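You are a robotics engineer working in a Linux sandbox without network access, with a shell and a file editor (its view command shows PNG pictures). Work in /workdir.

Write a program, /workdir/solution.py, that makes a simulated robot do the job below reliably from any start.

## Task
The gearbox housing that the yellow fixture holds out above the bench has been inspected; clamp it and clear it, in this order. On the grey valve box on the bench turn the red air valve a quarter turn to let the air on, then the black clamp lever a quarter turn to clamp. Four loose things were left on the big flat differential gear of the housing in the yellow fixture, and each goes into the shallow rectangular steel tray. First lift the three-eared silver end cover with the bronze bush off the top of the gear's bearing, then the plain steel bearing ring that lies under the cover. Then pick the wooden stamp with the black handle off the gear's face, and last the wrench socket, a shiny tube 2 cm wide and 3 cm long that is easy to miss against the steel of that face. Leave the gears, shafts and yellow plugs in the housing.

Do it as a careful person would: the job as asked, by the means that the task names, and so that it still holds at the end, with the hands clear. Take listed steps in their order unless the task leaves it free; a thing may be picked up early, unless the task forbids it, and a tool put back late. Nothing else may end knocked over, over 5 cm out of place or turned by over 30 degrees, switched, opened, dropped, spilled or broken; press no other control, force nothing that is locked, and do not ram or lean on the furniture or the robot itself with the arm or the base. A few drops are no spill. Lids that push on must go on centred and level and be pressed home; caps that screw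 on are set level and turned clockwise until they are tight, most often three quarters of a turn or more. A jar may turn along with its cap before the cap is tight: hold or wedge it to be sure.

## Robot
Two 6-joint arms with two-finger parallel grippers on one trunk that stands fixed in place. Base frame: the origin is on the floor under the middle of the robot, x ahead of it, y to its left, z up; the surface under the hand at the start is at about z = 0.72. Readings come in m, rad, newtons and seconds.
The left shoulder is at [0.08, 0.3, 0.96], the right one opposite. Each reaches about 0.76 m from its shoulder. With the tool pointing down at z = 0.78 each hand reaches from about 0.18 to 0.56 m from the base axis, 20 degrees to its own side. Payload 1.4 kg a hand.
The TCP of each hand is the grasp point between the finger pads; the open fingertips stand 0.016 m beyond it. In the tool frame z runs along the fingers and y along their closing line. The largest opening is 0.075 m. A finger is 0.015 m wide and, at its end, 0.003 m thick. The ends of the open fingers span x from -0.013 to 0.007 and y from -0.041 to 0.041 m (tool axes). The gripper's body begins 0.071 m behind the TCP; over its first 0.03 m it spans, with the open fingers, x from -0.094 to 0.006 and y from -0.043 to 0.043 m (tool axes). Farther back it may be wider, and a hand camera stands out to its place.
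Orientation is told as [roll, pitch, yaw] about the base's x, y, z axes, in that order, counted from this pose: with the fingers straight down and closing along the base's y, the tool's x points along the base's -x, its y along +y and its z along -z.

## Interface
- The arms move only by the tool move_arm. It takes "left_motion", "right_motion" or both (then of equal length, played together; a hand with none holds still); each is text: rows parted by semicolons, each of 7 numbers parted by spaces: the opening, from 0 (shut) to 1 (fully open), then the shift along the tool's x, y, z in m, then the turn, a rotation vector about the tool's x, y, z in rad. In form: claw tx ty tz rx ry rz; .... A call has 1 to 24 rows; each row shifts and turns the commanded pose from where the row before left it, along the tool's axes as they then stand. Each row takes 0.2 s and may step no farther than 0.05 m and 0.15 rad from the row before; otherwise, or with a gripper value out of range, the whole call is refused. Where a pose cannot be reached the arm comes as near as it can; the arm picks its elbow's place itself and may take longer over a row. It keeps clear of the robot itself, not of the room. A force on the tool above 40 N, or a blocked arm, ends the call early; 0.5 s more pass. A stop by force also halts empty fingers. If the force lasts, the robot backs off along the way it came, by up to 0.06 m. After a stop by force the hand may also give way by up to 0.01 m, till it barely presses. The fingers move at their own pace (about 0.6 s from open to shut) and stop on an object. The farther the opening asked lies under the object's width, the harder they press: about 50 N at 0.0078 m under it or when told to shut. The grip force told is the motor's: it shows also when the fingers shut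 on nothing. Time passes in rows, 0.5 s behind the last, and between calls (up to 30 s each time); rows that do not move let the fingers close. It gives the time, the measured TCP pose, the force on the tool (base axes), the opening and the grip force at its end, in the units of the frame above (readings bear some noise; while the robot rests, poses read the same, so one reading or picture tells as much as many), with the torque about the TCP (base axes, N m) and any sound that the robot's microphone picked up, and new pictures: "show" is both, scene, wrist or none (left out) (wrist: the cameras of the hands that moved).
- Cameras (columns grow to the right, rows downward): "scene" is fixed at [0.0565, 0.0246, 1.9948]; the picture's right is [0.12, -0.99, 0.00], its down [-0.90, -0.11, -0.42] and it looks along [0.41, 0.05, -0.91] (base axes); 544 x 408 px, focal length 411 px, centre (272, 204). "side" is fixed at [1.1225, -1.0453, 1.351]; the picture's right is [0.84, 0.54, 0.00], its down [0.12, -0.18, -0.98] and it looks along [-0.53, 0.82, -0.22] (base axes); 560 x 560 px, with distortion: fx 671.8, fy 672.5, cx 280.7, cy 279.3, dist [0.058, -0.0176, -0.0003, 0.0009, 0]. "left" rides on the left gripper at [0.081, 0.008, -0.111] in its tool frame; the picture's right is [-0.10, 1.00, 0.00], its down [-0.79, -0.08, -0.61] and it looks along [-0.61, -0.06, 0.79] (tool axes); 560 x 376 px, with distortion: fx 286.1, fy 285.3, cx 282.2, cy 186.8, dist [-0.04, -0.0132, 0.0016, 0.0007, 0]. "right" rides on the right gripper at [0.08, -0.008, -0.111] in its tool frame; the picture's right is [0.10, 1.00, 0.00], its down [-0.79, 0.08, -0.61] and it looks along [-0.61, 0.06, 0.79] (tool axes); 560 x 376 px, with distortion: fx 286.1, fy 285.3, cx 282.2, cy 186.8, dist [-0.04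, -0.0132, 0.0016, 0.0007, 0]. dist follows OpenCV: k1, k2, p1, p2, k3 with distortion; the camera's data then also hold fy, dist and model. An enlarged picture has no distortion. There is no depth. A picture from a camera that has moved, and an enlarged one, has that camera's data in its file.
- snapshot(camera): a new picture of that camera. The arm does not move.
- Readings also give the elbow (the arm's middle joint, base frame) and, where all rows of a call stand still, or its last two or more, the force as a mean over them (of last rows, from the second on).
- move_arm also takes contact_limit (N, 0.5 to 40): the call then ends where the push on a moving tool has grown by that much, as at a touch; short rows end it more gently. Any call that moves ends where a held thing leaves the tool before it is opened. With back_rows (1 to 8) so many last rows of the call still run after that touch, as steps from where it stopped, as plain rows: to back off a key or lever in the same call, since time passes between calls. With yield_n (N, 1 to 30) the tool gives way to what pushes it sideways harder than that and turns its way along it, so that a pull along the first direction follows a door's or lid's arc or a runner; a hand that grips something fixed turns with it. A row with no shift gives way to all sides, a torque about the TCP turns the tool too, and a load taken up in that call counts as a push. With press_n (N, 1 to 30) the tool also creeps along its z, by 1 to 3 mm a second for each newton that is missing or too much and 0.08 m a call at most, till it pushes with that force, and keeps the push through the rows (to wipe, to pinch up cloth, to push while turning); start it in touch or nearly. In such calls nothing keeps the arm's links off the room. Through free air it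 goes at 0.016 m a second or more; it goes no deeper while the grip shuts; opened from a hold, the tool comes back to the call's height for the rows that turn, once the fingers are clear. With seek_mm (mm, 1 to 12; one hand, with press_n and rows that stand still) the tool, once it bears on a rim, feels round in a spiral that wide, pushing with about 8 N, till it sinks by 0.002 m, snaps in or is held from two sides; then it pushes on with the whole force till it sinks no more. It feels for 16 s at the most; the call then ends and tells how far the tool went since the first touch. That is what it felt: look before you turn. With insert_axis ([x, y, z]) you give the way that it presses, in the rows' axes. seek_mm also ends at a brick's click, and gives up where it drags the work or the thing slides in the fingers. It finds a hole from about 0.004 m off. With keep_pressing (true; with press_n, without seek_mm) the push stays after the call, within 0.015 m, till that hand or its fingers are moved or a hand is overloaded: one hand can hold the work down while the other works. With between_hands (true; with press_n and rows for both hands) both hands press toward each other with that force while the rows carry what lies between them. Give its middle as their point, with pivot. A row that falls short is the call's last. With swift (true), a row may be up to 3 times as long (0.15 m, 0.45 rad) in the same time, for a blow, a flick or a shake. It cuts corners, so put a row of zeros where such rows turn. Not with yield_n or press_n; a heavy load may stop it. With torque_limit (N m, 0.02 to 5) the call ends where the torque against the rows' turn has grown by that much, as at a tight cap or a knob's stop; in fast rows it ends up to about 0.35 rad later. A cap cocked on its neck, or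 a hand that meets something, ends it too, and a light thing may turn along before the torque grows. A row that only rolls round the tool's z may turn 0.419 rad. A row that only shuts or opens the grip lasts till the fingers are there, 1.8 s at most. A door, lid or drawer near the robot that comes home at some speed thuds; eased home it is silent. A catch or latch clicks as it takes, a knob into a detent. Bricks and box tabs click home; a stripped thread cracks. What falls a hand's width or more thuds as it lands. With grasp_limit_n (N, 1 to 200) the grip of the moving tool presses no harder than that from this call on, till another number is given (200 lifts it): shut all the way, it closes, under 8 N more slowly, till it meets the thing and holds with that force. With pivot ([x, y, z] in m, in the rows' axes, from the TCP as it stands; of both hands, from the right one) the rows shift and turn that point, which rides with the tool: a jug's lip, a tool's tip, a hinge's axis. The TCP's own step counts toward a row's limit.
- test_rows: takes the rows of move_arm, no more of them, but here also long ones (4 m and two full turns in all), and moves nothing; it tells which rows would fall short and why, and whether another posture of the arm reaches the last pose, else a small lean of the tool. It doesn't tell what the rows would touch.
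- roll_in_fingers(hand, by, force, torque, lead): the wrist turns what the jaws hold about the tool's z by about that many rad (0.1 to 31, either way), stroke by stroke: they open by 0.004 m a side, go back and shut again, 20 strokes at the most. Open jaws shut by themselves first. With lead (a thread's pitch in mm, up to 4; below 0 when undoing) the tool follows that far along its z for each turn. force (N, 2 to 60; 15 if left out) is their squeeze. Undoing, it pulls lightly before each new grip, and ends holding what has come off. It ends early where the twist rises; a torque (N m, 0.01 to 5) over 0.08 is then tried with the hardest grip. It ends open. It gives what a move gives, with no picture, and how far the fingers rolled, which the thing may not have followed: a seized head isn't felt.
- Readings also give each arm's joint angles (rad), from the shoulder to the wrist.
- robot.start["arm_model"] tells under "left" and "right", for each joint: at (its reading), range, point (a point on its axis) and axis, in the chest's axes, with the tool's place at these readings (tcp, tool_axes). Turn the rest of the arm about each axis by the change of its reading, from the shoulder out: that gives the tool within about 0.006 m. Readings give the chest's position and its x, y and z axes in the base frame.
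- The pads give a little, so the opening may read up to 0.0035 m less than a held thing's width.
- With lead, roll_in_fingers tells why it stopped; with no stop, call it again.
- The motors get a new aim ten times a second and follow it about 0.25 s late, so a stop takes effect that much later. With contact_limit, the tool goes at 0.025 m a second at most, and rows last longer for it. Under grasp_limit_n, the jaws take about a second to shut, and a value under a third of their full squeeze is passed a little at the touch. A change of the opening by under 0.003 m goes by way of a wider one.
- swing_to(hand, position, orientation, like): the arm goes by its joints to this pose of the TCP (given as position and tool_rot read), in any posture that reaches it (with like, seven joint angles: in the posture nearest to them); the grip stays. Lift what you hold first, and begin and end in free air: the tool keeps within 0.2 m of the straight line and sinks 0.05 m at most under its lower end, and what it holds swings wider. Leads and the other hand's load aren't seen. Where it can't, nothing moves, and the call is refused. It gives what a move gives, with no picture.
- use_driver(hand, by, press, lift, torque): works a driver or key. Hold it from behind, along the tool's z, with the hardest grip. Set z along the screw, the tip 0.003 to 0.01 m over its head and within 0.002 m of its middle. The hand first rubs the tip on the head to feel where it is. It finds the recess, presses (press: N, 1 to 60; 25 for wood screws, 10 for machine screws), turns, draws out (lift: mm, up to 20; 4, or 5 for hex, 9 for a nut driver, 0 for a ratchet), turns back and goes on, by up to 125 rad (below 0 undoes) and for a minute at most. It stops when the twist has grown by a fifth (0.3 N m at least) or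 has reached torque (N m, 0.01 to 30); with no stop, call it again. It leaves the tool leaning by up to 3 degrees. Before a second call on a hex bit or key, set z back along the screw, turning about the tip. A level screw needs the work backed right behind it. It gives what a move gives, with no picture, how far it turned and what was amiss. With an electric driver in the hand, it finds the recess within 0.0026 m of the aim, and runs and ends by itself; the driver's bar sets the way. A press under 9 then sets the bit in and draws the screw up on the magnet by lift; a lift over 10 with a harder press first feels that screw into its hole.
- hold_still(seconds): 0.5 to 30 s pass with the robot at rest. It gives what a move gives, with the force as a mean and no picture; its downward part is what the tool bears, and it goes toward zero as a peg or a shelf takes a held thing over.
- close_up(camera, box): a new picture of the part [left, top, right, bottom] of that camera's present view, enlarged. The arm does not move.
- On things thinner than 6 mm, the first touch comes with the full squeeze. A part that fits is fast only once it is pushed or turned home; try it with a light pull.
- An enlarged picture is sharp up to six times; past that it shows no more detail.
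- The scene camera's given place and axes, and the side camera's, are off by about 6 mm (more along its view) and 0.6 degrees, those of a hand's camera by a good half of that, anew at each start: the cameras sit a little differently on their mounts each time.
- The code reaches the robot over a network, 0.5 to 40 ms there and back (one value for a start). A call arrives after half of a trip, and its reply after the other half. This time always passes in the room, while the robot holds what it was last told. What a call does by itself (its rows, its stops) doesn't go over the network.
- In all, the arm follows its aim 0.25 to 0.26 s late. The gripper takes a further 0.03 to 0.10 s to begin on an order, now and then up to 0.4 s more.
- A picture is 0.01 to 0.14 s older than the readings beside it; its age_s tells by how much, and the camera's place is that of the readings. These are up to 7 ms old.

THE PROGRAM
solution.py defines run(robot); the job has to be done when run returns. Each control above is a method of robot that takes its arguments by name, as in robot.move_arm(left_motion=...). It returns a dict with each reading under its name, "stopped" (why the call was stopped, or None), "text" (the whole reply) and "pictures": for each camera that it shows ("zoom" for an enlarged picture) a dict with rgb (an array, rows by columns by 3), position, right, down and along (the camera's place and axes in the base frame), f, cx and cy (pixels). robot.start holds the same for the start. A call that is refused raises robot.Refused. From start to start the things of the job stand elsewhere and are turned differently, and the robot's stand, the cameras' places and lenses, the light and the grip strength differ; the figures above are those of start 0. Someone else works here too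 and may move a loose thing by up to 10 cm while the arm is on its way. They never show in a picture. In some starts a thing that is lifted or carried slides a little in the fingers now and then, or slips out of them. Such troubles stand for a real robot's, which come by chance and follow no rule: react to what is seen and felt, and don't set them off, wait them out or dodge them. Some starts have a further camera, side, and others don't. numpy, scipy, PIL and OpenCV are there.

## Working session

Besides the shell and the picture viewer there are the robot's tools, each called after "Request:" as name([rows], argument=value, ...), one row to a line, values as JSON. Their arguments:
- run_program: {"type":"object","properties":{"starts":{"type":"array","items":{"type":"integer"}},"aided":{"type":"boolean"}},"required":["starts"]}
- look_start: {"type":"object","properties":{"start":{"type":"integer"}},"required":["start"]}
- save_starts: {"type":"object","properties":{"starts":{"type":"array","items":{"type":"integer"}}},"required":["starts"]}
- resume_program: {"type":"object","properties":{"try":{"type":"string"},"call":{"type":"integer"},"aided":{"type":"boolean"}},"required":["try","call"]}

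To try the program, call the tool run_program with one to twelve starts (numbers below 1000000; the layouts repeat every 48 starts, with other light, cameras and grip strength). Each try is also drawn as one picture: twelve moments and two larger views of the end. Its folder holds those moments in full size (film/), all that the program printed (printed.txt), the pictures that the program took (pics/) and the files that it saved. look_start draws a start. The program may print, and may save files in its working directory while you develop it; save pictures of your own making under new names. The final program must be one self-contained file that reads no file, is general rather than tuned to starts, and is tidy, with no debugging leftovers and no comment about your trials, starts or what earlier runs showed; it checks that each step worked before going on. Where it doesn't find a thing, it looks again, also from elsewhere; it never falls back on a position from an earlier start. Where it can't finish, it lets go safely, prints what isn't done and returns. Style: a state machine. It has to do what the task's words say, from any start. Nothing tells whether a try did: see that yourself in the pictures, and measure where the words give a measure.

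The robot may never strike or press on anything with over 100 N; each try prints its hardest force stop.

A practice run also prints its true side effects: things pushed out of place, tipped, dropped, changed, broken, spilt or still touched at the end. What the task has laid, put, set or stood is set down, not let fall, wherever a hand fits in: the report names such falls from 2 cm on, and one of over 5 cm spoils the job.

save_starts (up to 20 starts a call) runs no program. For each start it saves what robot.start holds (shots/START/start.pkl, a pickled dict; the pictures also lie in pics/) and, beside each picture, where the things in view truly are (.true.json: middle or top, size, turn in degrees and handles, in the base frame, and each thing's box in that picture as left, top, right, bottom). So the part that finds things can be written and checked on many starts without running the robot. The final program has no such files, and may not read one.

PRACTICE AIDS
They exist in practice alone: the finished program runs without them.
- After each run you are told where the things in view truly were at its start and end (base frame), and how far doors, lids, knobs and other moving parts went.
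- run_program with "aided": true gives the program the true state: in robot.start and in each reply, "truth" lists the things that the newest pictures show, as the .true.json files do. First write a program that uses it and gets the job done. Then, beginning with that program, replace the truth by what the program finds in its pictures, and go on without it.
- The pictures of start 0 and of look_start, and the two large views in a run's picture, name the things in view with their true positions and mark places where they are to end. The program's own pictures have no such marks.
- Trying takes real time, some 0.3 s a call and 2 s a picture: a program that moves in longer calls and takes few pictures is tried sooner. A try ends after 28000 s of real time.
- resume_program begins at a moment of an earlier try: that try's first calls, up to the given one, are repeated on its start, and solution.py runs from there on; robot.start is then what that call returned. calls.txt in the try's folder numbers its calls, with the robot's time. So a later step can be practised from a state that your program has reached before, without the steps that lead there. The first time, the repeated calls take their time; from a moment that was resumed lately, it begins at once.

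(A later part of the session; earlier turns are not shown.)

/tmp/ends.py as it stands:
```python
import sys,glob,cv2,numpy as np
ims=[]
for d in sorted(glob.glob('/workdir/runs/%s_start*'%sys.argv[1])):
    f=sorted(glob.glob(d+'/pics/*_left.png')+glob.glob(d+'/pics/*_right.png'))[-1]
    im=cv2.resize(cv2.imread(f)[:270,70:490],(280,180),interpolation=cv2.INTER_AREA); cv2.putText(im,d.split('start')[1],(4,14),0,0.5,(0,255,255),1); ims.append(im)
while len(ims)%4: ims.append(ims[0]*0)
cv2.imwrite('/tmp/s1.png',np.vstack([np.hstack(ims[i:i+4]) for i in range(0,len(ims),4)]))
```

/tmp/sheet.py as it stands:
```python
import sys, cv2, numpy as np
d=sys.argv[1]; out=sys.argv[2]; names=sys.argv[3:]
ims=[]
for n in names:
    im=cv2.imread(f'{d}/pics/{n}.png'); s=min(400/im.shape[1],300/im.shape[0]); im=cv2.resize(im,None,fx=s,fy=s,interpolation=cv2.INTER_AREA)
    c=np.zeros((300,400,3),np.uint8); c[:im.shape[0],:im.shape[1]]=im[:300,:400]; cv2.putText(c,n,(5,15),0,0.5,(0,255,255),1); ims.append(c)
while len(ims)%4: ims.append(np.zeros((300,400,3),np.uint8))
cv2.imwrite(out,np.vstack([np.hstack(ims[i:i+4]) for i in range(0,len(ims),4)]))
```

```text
truly, parts that move: red air valve turns from 0 (shut) to 90 (open) degrees: 0 at the start, 0 to 90 on the way, 90 at the end; black clamp lever turns from 0 (shut) to 90 (open) degrees: 90 at the start, -0 to 90 on the way, -0 at the end; plugs drawer slides from 0 (shut) to 360 (open) mm: 0 at the start, 0 to 0 on the way, 0 at the end; bolts drawer slides from 0 (shut) to 360 (open) mm: 0 at the start, 0 to 0 on the way, 0 at the end; gauge plunger slides from 0 (shut) to 37 (open) mm: -0 at the start, -0 to -0 on the way, -0 at the end; gauge lifting lever turns from 0 (shut) to 60 (open) degrees: -0 at the start, -0 to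 -0 on the way, -0 at the end; bronze bush slides from 0 (shut) to 11 (open) mm: 0 at the start, 0 to 0 on the way, 0 at the end; yellow clamp jaw slides from -3 (shut) to 40 (open) mm: 0.7 at the start, 0.7 to 0.7 on the way, 0.7 at the end
All done.

start 9019: the program ran to its end; ended at 418 s after 253 calls; force stops 0; side effects: none; picture: runs/091_start9019/film.png
truly, at the start (base frame, m): red air valve middle [0.58, -0.146, 0.794], turned to 0.0 degrees (shut 0.0, open 90.0); black clamp lever middle [0.596, -0.255, 0.794], turned to 90.0 degrees (shut 0.0, open 90.0); bearing end cover middle [0.63, 0.246, 1.227], turned -90.0 degrees; steel drip tray middle [0.337, 0.033, 0.732], turned -156.0 degrees; bearing outer ring middle [0.627, 0.249, 1.209], turned -90.0 degrees; inspection stamp middle [0.558, 0.208, 1.195], turned -59.0 degrees; socket middle [0.565, 0.29, 1.175], turned -90.0 degrees; taper roller bearing middle [0.56, 0.31, 0.735], turned -90.0 degrees; taper roller bearing middle [0.56, 0.23, 0.735], turned -60.0 degrees; taper roller bearing middle [0.56, 0.15, 0.735], turned -30.0 degrees; blue parts tray middle [0.61, 0.19, 0.729], turned -90.0 degrees; plugs drawer middle [0.386, -0.07, 0.597], slid to 0.0 (shut 0.0, open 0.36); taper roller bearing middle [0.56, 0.07, 0.735], turned 0.0 degrees; bolts drawer middle [0.386, -0.57, 0.597], slid to 0.0 (shut 0.0, open 0.36); differential gear middle [0.627, 0.249, 1.111], turned -39.0 degrees; gauge plunger middle [0.64, -0.63, 0.801], slid to -0.0 (shut 0.0, open 0.037)
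truly, at the end (base frame, m): red air valve middle [0.596, -0.13, 0.794], turned to 90.0 degrees (shut 0.0, open 90.0); black clamp lever middle [0.58, -0.271, 0.794], turned to -0.0 degrees (shut 0.0, open 90.0); bearing end cover middle [0.368, 0.007, 0.734], turned -131.0 degrees; steel drip tray middle [0.337, 0.033, 0.732], turned -156.0 degrees; bearing outer ring middle [0.291, 0.064, 0.732], turned -129.0 degrees; inspection stamp middle [0.351, 0.102, 0.758], turned -106.0 degrees; socket middle [0.323, -0.056, 0.738], turned -118.0 degrees; differential gear middle [0.627, 0.249, 1.111], turned -39.0 degrees; taper roller bearing middle [0.56, 0.31, 0.735], turned -90.0 degrees; taper roller bearing middle [0.56, 0.23, 0.735], turned -60.0 degrees; taper roller bearing middle [0.56, 0.15, 0.735], turned -30.0 degrees; bronze bush middle [0.368, 0.007, 0.745], slid to 0.0 (shut 0.0, open 0.011); short-pinion output shaft middle [0.682, 0.135, 1.082], turned -22.0 degrees; blue parts tray middle [0.61, 0.19, 0.729], turned -90.0 degrees; taper roller bearing middle [0.56, 0.07, 0.735], turned 0.0 degrees; gearbox housing middle [0.706, 0.218, 1.061], turned -39.0 degrees
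truly, parts that move: red air valve turns from 0 (shut) to 90 (open) degrees: 0 at the start, 0 to 90 on the way, 90 at the end; black clamp lever turns from 0 (shut) to 90 (open) degrees: 90 at the start, -0 to 90 on the way, -0 at the end; plugs drawer slides from 0 (shut) to 360 (open) mm: 0 at the start, 0 to 0 on the way, 0 at the end; bolts drawer slides from 0 (shut) to 360 (open) mm: 0 at the start, 0 to 0 on the way, 0 at the end; gauge plunger slides from 0 (shut) to 37 (open) mm: -0 at the start, -0 to -0 on the way, -0 at the end; gauge lifting lever turns from 0 (shut) to 60 (open) degrees: -0 at the start, -0 to -0 on the way, -0 at the end; bronze bush slides from 0 (shut) to 11 (open) mm: 0 at the start, 0 to 0 on the way, 0 at the end; yellow clamp jaw slides from -3 (shut) to 40 (open) mm: 0.7 at the start, 0.7 to 0.7 on the way, 0.7 at the end
All done.

start 9020: the program ran to its end; ended at 412 s after 236 calls; force stops 0; side effects: none; picture: runs/091_start9020/film.png
truly, at the start (base frame, m): red air valve middle [0.58, -0.146, 0.794], turned to 0.0 degrees (shut 0.0, open 90.0); black clamp lever middle [0.596, -0.255, 0.794], turned to 90.0 degrees (shut 0.0, open 90.0); bearing end cover middle [0.63, 0.246, 1.227], turned -90.0 degrees; steel drip tray middle [0.332, -0.143, 0.732], turned 175.0 degrees; bearing outer ring middle [0.627, 0.249, 1.209], turned -90.0 degrees; inspection stamp middle [0.558, 0.208, 1.195], turned -59.0 degrees; socket middle [0.565, 0.29, 1.175], turned -90.0 degrees; taper roller bearing middle [0.56, 0.31, 0.735], turned -90.0 degrees; taper roller bearing middle [0.56, 0.23, 0.735], turned -60.0 degrees; taper roller bearing middle [0.56, 0.15, 0.735], turned -30.0 degrees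; blue parts tray middle [0.61, 0.19, 0.729], turned -90.0 degrees; plugs drawer middle [0.386, -0.07, 0.597], slid to 0.0 (shut 0.0, open 0.36); taper roller bearing middle [0.56, 0.07, 0.735], turned 0.0 degrees; bolts drawer middle [0.386, -0.57, 0.597], slid to 0.0 (shut 0.0, open 0.36); differential gear middle [0.627, 0.249, 1.111], turned -39.0 degrees; gauge plunger middle [0.64, -0.63, 0.801], slid to -0.0 (shut 0.0, open 0.037)
truly, at the end (base frame, m): red air valve middle [0.596, -0.13, 0.794], turned to 90.0 degrees (shut 0.0, open 90.0); black clamp lever middle [0.58, -0.271, 0.794], turned to -0.0 degrees (shut 0.0, open 90.0); bearing end cover middle [0.342, -0.182, 0.734], turned -148.0 degrees; steel drip tray middle [0.332, -0.143, 0.732], turned 175.0 degrees; bearing outer ring middle [0.307, -0.093, 0.732], turned -158.0 degrees; inspection stamp middle [0.377, -0.094, 0.758], turned -109.0 degrees; socket middle [0.275, -0.211, 0.738], turned -148.0 degrees; differential gear middle [0.627, 0.249, 1.111], turned -39.0 degrees; taper roller bearing middle [0.56, 0.31, 0.735], turned -90.0 degrees; taper roller bearing middle [0.56, 0.23, 0.735], turned -60.0 degrees; taper roller bearing middle [0.56, 0.15, 0.735], turned -30.0 degrees; short-pinion output shaft middle [0.682, 0.135, 1.082], turned -22.0 degrees; blue parts tray middle [0.61, 0.19, 0.729], turned -90.0 degrees; taper roller bearing middle [0.56, 0.07, 0.735], turned 0.0 degrees; gearbox housing middle [0.706, 0.218, 1.061], turned -39.0 degrees; wide-gear output shaft middle [0.758, 0.261, 1.079], turned -5.0 degrees
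truly, parts that move: red air valve turns from 0 (shut) to 90 (open) degrees: 0 at the start, 0 to 90 on the way, 90 at the end; black clamp lever turns from 0 (shut) to 90 (open) degrees: 90 at the start, -0 to 90 on the way, -0 at the end; plugs drawer slides from 0 (shut) to 360 (open) mm: 0 at the start, 0 to 0 on the way, 0 at the end; bolts drawer slides from 0 (shut) to 360 (open) mm: 0 at the start, 0 to 0 on the way, 0 at the end; gauge plunger slides from 0 (shut) to 37 (open) mm: -0 at the start, -0 to -0 on the way, -0 at the end; gauge lifting lever turns from 0 (shut) to 60 (open) degrees: -0 at the start, -0 to -0 on the way, -0 at the end; bronze bush slides from 0 (shut) to 11 (open) mm: 0 at the start, 0 to 0 on the way, 0 at the end; yellow clamp jaw slides from -3 (shut) to 40 (open) mm: 0.7 at the start, 0.7 to 0.7 on the way, 0.7 at the end
All done.

start 9021: the program ran to its end; ended at 534 s after 314 calls; force stops 0; side effects: none; picture: runs/091_start9021/film.png
truly, at the start (base frame, m): red air valve middle [0.63, -0.096, 0.794], turned to 0.0 degrees (shut 0.0, open 90.0); black clamp lever middle [0.646, -0.205, 0.794], turned to 90.0 degrees (shut 0.0, open 90.0); bearing end cover middle [0.68, 0.296, 1.227], turned -90.0 degrees; steel drip tray middle [0.381, -0.051, 0.732], turned 77.0 degrees; bearing outer ring middle [0.677, 0.299, 1.209], turned -90.0 degrees; inspection stamp middle [0.608, 0.258, 1.195], turned -59.0 degrees; socket middle [0.615, 0.34, 1.175], turned -90.0 degrees; taper roller bearing middle [0.61, 0.28, 0.735], turned -60.0 degrees; taper roller bearing middle [0.61, 0.36, 0.735], turned -90.0 degrees; taper roller bearing middle [0.61, 0.2, 0.735], turned -30.0 degrees; blue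 parts tray middle [0.66, 0.24, 0.729], turned -90.0 degrees; taper roller bearing middle [0.61, 0.12, 0.735], turned 0.0 degrees; bolts drawer middle [0.436, -0.52, 0.597], slid to 0.0 (shut 0.0, open 0.36); differential gear middle [0.677, 0.299, 1.111], turned -39.0 degrees; gauge power key middle [0.678, -0.58, 0.855], slid to -0.0 (shut 0.0, open 0.002); plugs drawer middle [0.436, -0.02, 0.597], slid to 0.0 (shut 0.0, open 0.36)
truly, at the end (base frame, m): red air valve middle [0.646, -0.08, 0.794], turned to 90.0 degrees (shut 0.0, open 90.0); black clamp lever middle [0.63, -0.221, 0.794], turned to -0.0 degrees (shut 0.0, open 90.0); bearing end cover middle [0.422, -0.073, 0.734], turned -160.0 degrees; steel drip tray middle [0.381, -0.051, 0.732], turned 77.0 degrees; bearing outer ring middle [0.349, -0.014, 0.732], turned -164.0 degrees; inspection stamp middle [0.311, -0.074, 0.758], turned -92.0 degrees; socket middle [0.452, -0.009, 0.738], turned -166.0 degrees; differential gear middle [0.677, 0.299, 1.111], turned -39.0 degrees; taper roller bearing middle [0.61, 0.28, 0.735], turned -60.0 degrees; taper roller bearing middle [0.61, 0.36, 0.735], turned -90.0 degrees; short-pinion output shaft middle [0.732, 0.185, 1.082], turned -22.0 degrees; taper roller bearing middle [0.61, 0.2, 0.735], turned -30.0 degrees; blue parts tray middle [0.66, 0.24, 0.729], turned -90.0 degrees; taper roller bearing middle [0.61, 0.12, 0.735], turned 0.0 degrees; gearbox housing middle [0.756, 0.268, 1.061], turned -39.0 degrees; wide-gear output shaft middle [0.808, 0.311, 1.079], turned -5.0 degrees
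truly, parts that move: red air valve turns from 0 (shut) to 90 (open) degrees: 0 at the start, 0 to 90 on the way, 90 at the end; black clamp lever turns from 0 (shut) to 90 (open) degrees: 90 at the start, -0 to 90 on the way, -0 at the end; bolts drawer slides from 0 (shut) to 360 (open) mm: 0 at the start, 0 to 0 on the way, 0 at the end; gauge power key slides from 0 (shut) to 2 (open) mm: -0 at the start, -0 to -0 on the way, -0 at the end; plugs drawer slides from 0 (shut) to 360 (open) mm: 0 at the start, 0 to 0 on the way, 0 at the end; gauge plunger slides from 0 (shut) to 37 (open) mm: -0 at the start, -0 to -0 on the way, -0 at the end; gauge lifting lever turns from 0 (shut) to 60 (open) degrees: -0 at the start, -0 to -0 on the way, -0 at the end; bronze bush slides from 0 (shut) to 11 (open) mm: 0 at the start, 0 to 0 on the way, 0 at the end
All done.

start 9022: the program ran to its end; ended at 407 s after 234 calls; force stops 0; side effects: none; picture: runs/091_start9022/film.png
truly, at the start (base frame, m): red air valve middle [0.58, -0.096, 0.794], turned to 0.0 degrees (shut 0.0, open 90.0); black clamp lever middle [0.596, -0.205, 0.794], turned to 90.0 degrees (shut 0.0, open 90.0); bearing end cover middle [0.63, 0.296, 1.227], turned -90.0 degrees; steel drip tray middle [0.354, 0.049, 0.732], turned -16.0 degrees; bearing outer ring middle [0.627, 0.299, 1.209], turned -90.0 degrees; inspection stamp middle [0.558, 0.258, 1.195], turned -59.0 degrees; socket middle [0.565, 0.34, 1.175], turned -90.0 degrees; taper roller bearing middle [0.56, 0.28, 0.735], turned -60.0 degrees; taper roller bearing middle [0.56, 0.36, 0.735], turned -90.0 degrees; taper roller bearing middle [0.56, 0.2, 0.735], turned -30.0 degrees; taper roller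 bearing middle [0.56, 0.12, 0.735], turned 0.0 degrees; blue parts tray middle [0.61, 0.24, 0.729], turned -90.0 degrees; bolts drawer middle [0.386, -0.52, 0.597], slid to 0.0 (shut 0.0, open 0.36); gauge power key middle [0.628, -0.58, 0.855], slid to -0.0 (shut 0.0, open 0.002); gauge plunger middle [0.64, -0.58, 0.801], slid to -0.0 (shut 0.0, open 0.037); differential gear middle [0.627, 0.299, 1.111], turned -39.0 degrees
truly, at the end (base frame, m): red air valve middle [0.596, -0.08, 0.794], turned to 90.0 degrees (shut 0.0, open 90.0); black clamp lever middle [0.58, -0.221, 0.794], turned to -0.0 degrees (shut 0.0, open 90.0); bearing end cover middle [0.357, 0.005, 0.734], turned -132.0 degrees; steel drip tray middle [0.355, 0.048, 0.732], turned -16.0 degrees; bearing outer ring middle [0.332, 0.098, 0.732], turned -84.0 degrees; inspection stamp middle [0.409, 0.096, 0.758], turned -100.0 degrees; socket middle [0.289, -0.009, 0.738], turned -162.0 degrees; differential gear middle [0.627, 0.299, 1.111], turned -39.0 degrees; taper roller bearing middle [0.56, 0.28, 0.735], turned -60.0 degrees; taper roller bearing middle [0.56, 0.36, 0.735], turned -90.0 degrees; taper roller bearing middle [0.56, 0.2, 0.735], turned -30.0 degrees; short-pinion output shaft middle [0.682, 0.185, 1.082], turned -22.0 degrees; blue parts tray middle [0.61, 0.24, 0.729], turned -90.0 degrees; taper roller bearing middle [0.56, 0.12, 0.735], turned 0.0 degrees; bronze bush middle [0.357, 0.005, 0.745], slid to 0.0 (shut 0.0, open 0.011); bolts drawer middle [0.386, -0.52, 0.597], slid to 0.0 (shut 0.0, open 0.36)
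truly, parts that move: red air valve turns from 0 (shut) to 90 (open) degrees: 0 at the start, 0 to 90 on the way, 90 at the end; black clamp lever turns from 0 (shut) to 90 (open) degrees: 90 at the start, -0 to 90 on the way, -0 at the end; bolts drawer slides from 0 (shut) to 360 (open) mm: 0 at the start, 0 to 0 on the way, 0 at the end; gauge power key slides from 0 (shut) to 2 (open) mm: -0 at the start, -0 to -0 on the way, -0 at the end; gauge plunger slides from 0 (shut) to 37 (open) mm: -0 at the start, -0 to -0 on the way, -0 at the end; plugs drawer slides from 0 (shut) to 360 (open) mm: 0 at the start, 0 to 0 on the way, 0 at the end; gauge lifting lever turns from 0 (shut) to 60 (open) degrees: -0 at the start, -0 to -0 on the way, -0 at the end; bronze bush slides from 0 (shut) to 11 (open) mm: 0 at the start, 0 to 0 on the way, 0 at the end
All done.

start 9023: the program ran to its end; ended at 433 s after 257 calls; force stops 0; side effects: none; picture: runs/091_start9023/film.png
truly, at the start (base frame, m): red air valve middle [0.58, -0.146, 0.794], turned to 0.0 degrees (shut 0.0, open 90.0); black clamp lever middle [0.596, -0.255, 0.794], turned to 90.0 degrees (shut 0.0, open 90.0); bearing end cover middle [0.63, 0.246, 1.227], turned -90.0 degrees; steel drip tray middle [0.329, -0.163, 0.732], turned 4.0 degrees; bearing outer ring middle [0.627, 0.249, 1.209], turned -90.0 degrees; inspection stamp middle [0.558, 0.208, 1.195], turned -59.0 degrees; socket middle [0.565, 0.29, 1.175], turned -90.0 degrees; taper roller bearing middle [0.56, 0.31, 0.735], turned -90.0 degrees; taper roller bearing middle [0.56, 0.23, 0.735], turned -60.0 degrees; taper roller bearing middle [0.56, 0.15, 0.735], turned -30.0 degrees; blue parts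 tray middle [0.61, 0.19, 0.729], turned -90.0 degrees; plugs drawer middle [0.386, -0.07, 0.597], slid to 0.0 (shut 0.0, open 0.36); taper roller bearing middle [0.56, 0.07, 0.735], turned 0.0 degrees; bolts drawer middle [0.386, -0.57, 0.597], slid to 0.0 (shut 0.0, open 0.36); differential gear middle [0.627, 0.249, 1.111], turned -39.0 degrees; gauge plunger middle [0.64, -0.63, 0.801], slid to -0.0 (shut 0.0, open 0.037)
truly, at the end (base frame, m): red air valve middle [0.596, -0.13, 0.794], turned to 90.0 degrees (shut 0.0, open 90.0); black clamp lever middle [0.58, -0.271, 0.794], turned to -0.0 degrees (shut 0.0, open 90.0); bearing end cover middle [0.351, -0.204, 0.734], turned -146.0 degrees; steel drip tray middle [0.329, -0.163, 0.732], turned 4.0 degrees; bearing outer ring middle [0.296, -0.122, 0.732], turned -151.0 degrees; inspection stamp middle [0.364, -0.107, 0.758], turned -109.0 degrees; socket middle [0.284, -0.236, 0.738], turned -148.0 degrees; differential gear middle [0.627, 0.249, 1.111], turned -39.0 degrees; taper roller bearing middle [0.56, 0.31, 0.735], turned -90.0 degrees; taper roller bearing middle [0.56, 0.23, 0.735], turned -60.0 degrees; taper roller bearing middle [0.56, 0.15, 0.735], turned -30.0 degrees; short-pinion output shaft middle [0.682, 0.135, 1.082], turned -22.0 degrees; blue parts tray middle [0.61, 0.19, 0.729], turned -90.0 degrees; taper roller bearing middle [0.56, 0.07, 0.735], turned 0.0 degrees; gearbox housing middle [0.706, 0.218, 1.061], turned -39.0 degrees; wide-gear output shaft middle [0.758, 0.261, 1.079], turned -5.0 degrees
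truly, parts that move: red air valve turns from 0 (shut) to 90 (open) degrees: 0 at the start, 0 to 90 on the way, 90 at the end; black clamp lever turns from 0 (shut) to 90 (open) degrees: 90 at the start, -0 to 90 on the way, -0 at the end; plugs drawer slides from 0 (shut) to 360 (open) mm: 0 at the start, 0 to 0 on the way, 0 at the end; bolts drawer slides from 0 (shut) to 360 (open) mm: 0 at the start, 0 to 0 on the way, 0 at the end; gauge plunger slides from 0 (shut) to 37 (open) mm: -0 at the start, -0 to -0 on the way, -0 at the end; gauge lifting lever turns from 0 (shut) to 60 (open) degrees: -0 at the start, -0 to -0 on the way, -0 at the end; bronze bush slides from 0 (shut) to 11 (open) mm: 0 at the start, 0 to 0 on the way, 0 at the end; yellow clamp jaw slides from -3 (shut) to 40 (open) mm: 0.7 at the start, 0.7 to 0.7 on the way, 0.7 at the end
All done.
```

```bash
cd /workdir; cmp solution.py dev/final_091.py && echo "same as run"; grep -n -i -E "debug|hook|truth|[^_]open\(|imwrite|imread|pickle|\.save|trial run|start [0-9]" solution.py; grep -n "^import\|^from\|print(" solution.py; python /tmp/ends.py 091; Z=$(ls runs/091_start9017/pics | grep "zoom.png" | tail -n +4 | sed 's/.png//' | head -12 | tr '\n' ' '); echo $Z; python /tmp/sheet.py runs/091_start9017 /tmp/s2.png $Z
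```

```text
same as run
5:import collections
6:import contextlib
7:import copy
8:import math
9:import re
10:from dataclasses import dataclass, field
11:from itertools import islice, product
12:from typing import NamedTuple
14:import cv2
15:import numpy as np
16:from scipy.spatial.transform import Rotation
175:    def footprint(self):
183:        at, size = self.footprint()
502:            thing = thing.shifted(spot - thing.footprint()[0])
966:        size = Thing(part.shape, UP).footprint()[1] * scene.f / np.linalg.norm(self.tray.at - scene.eye)
1190:        hand, foot, hull, poses = self.hand, thing.footprint()[0], thing.hull(), []
1278:        straight, ground = hand.heading_to(thing.at), Thing([Solid((-50, 1), 60)], thing.footprint()[0])
1322:        apart, size = np.linalg.norm(spots[:, None] - spots, axis=2), part.thing.footprint()[1]
1324:        for other in (thing.footprint()[1] for thing in self.cell.things_on('gear')):
1335:        foot, (held, steep, roll) = part.thing.footprint()[0], angles_of(grip.pose.axes)
1392:                print('Setback: %s.' % trouble)
1395:        print('Not done: the %s.' % ', the '.join(step.name for step in left) if left else 'All done.')
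1577:            sunk = max(FACE_Z + SEAT - part.thing.footprint()[0][2], 0)
1670:                view, spot = hand.look(), np.r_[part.thing.footprint()[0][:2], BENCH_Z]
1730:            yield np.r_[part.thing.footprint()[0][:2], BENCH_Z], 0.04
1801:        edge = grip.part.thing.footprint()[1] * abs(math.sin(math.radians(tilt)))
093_zoom 120_zoom 140_zoom 164_zoom 189_zoom 196_zoom 197_zoom 247_zoom 271_zoom 290_zoom 315_zoom
```

View /tmp/s1.png

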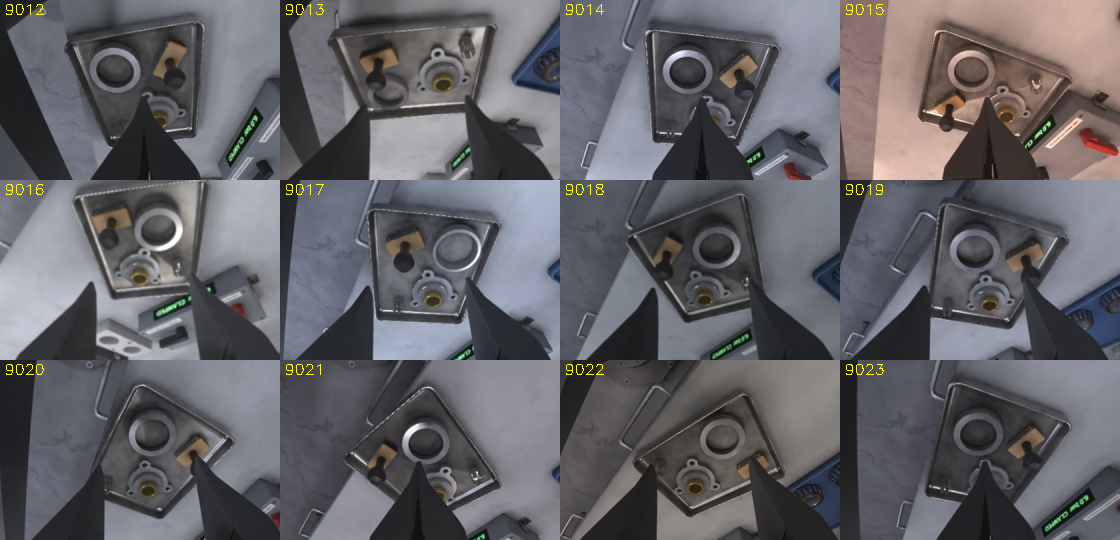

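View /tmp/s2.png

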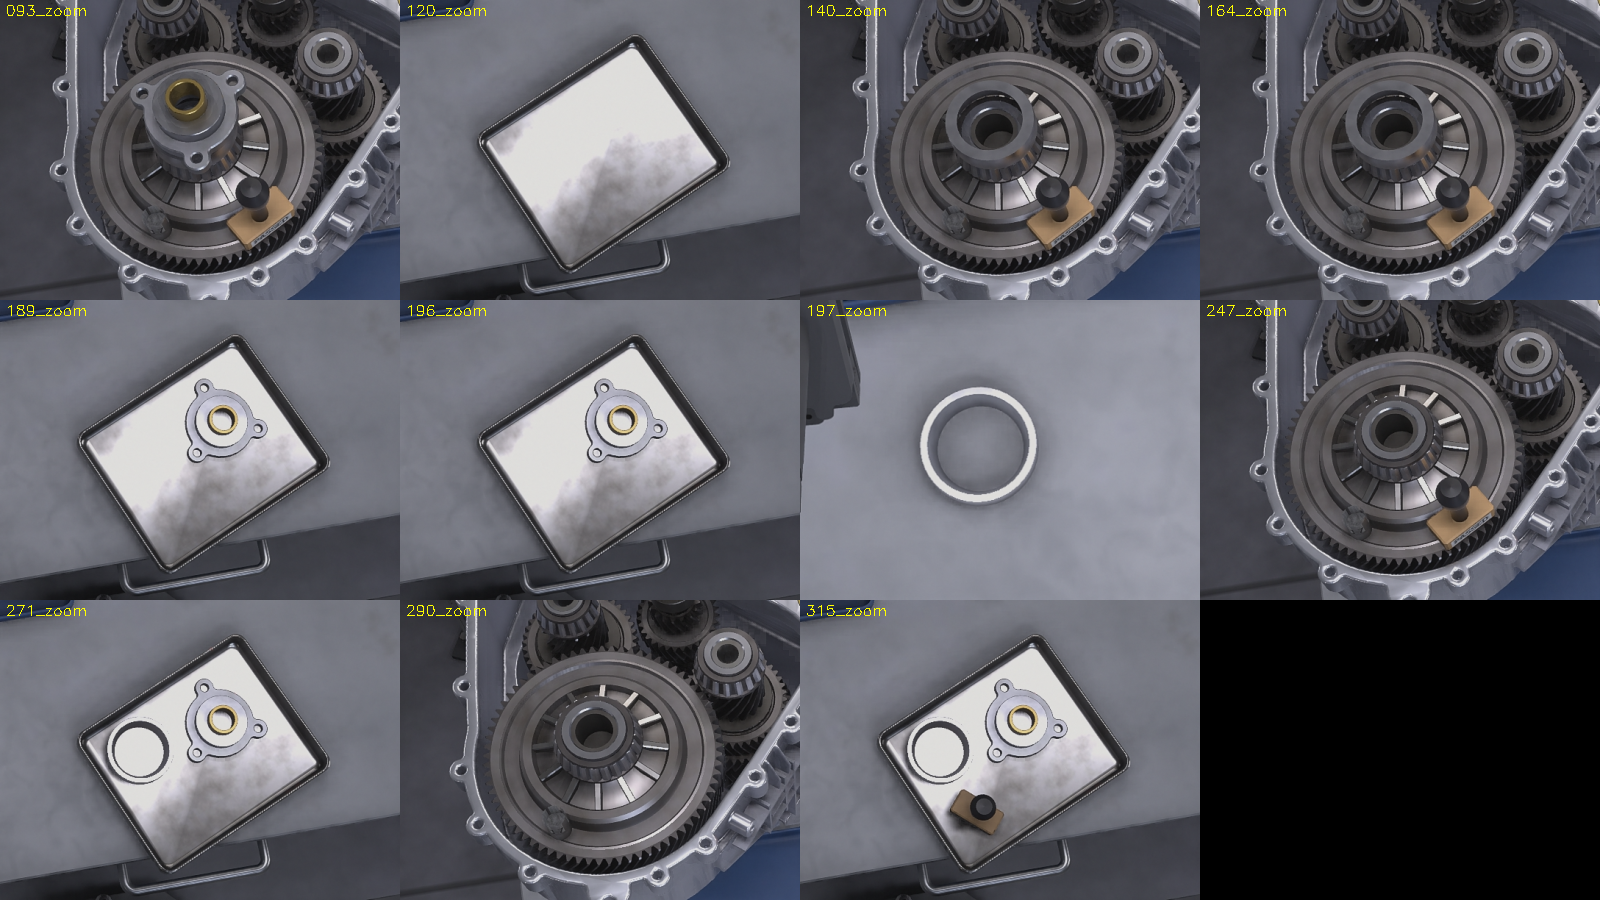

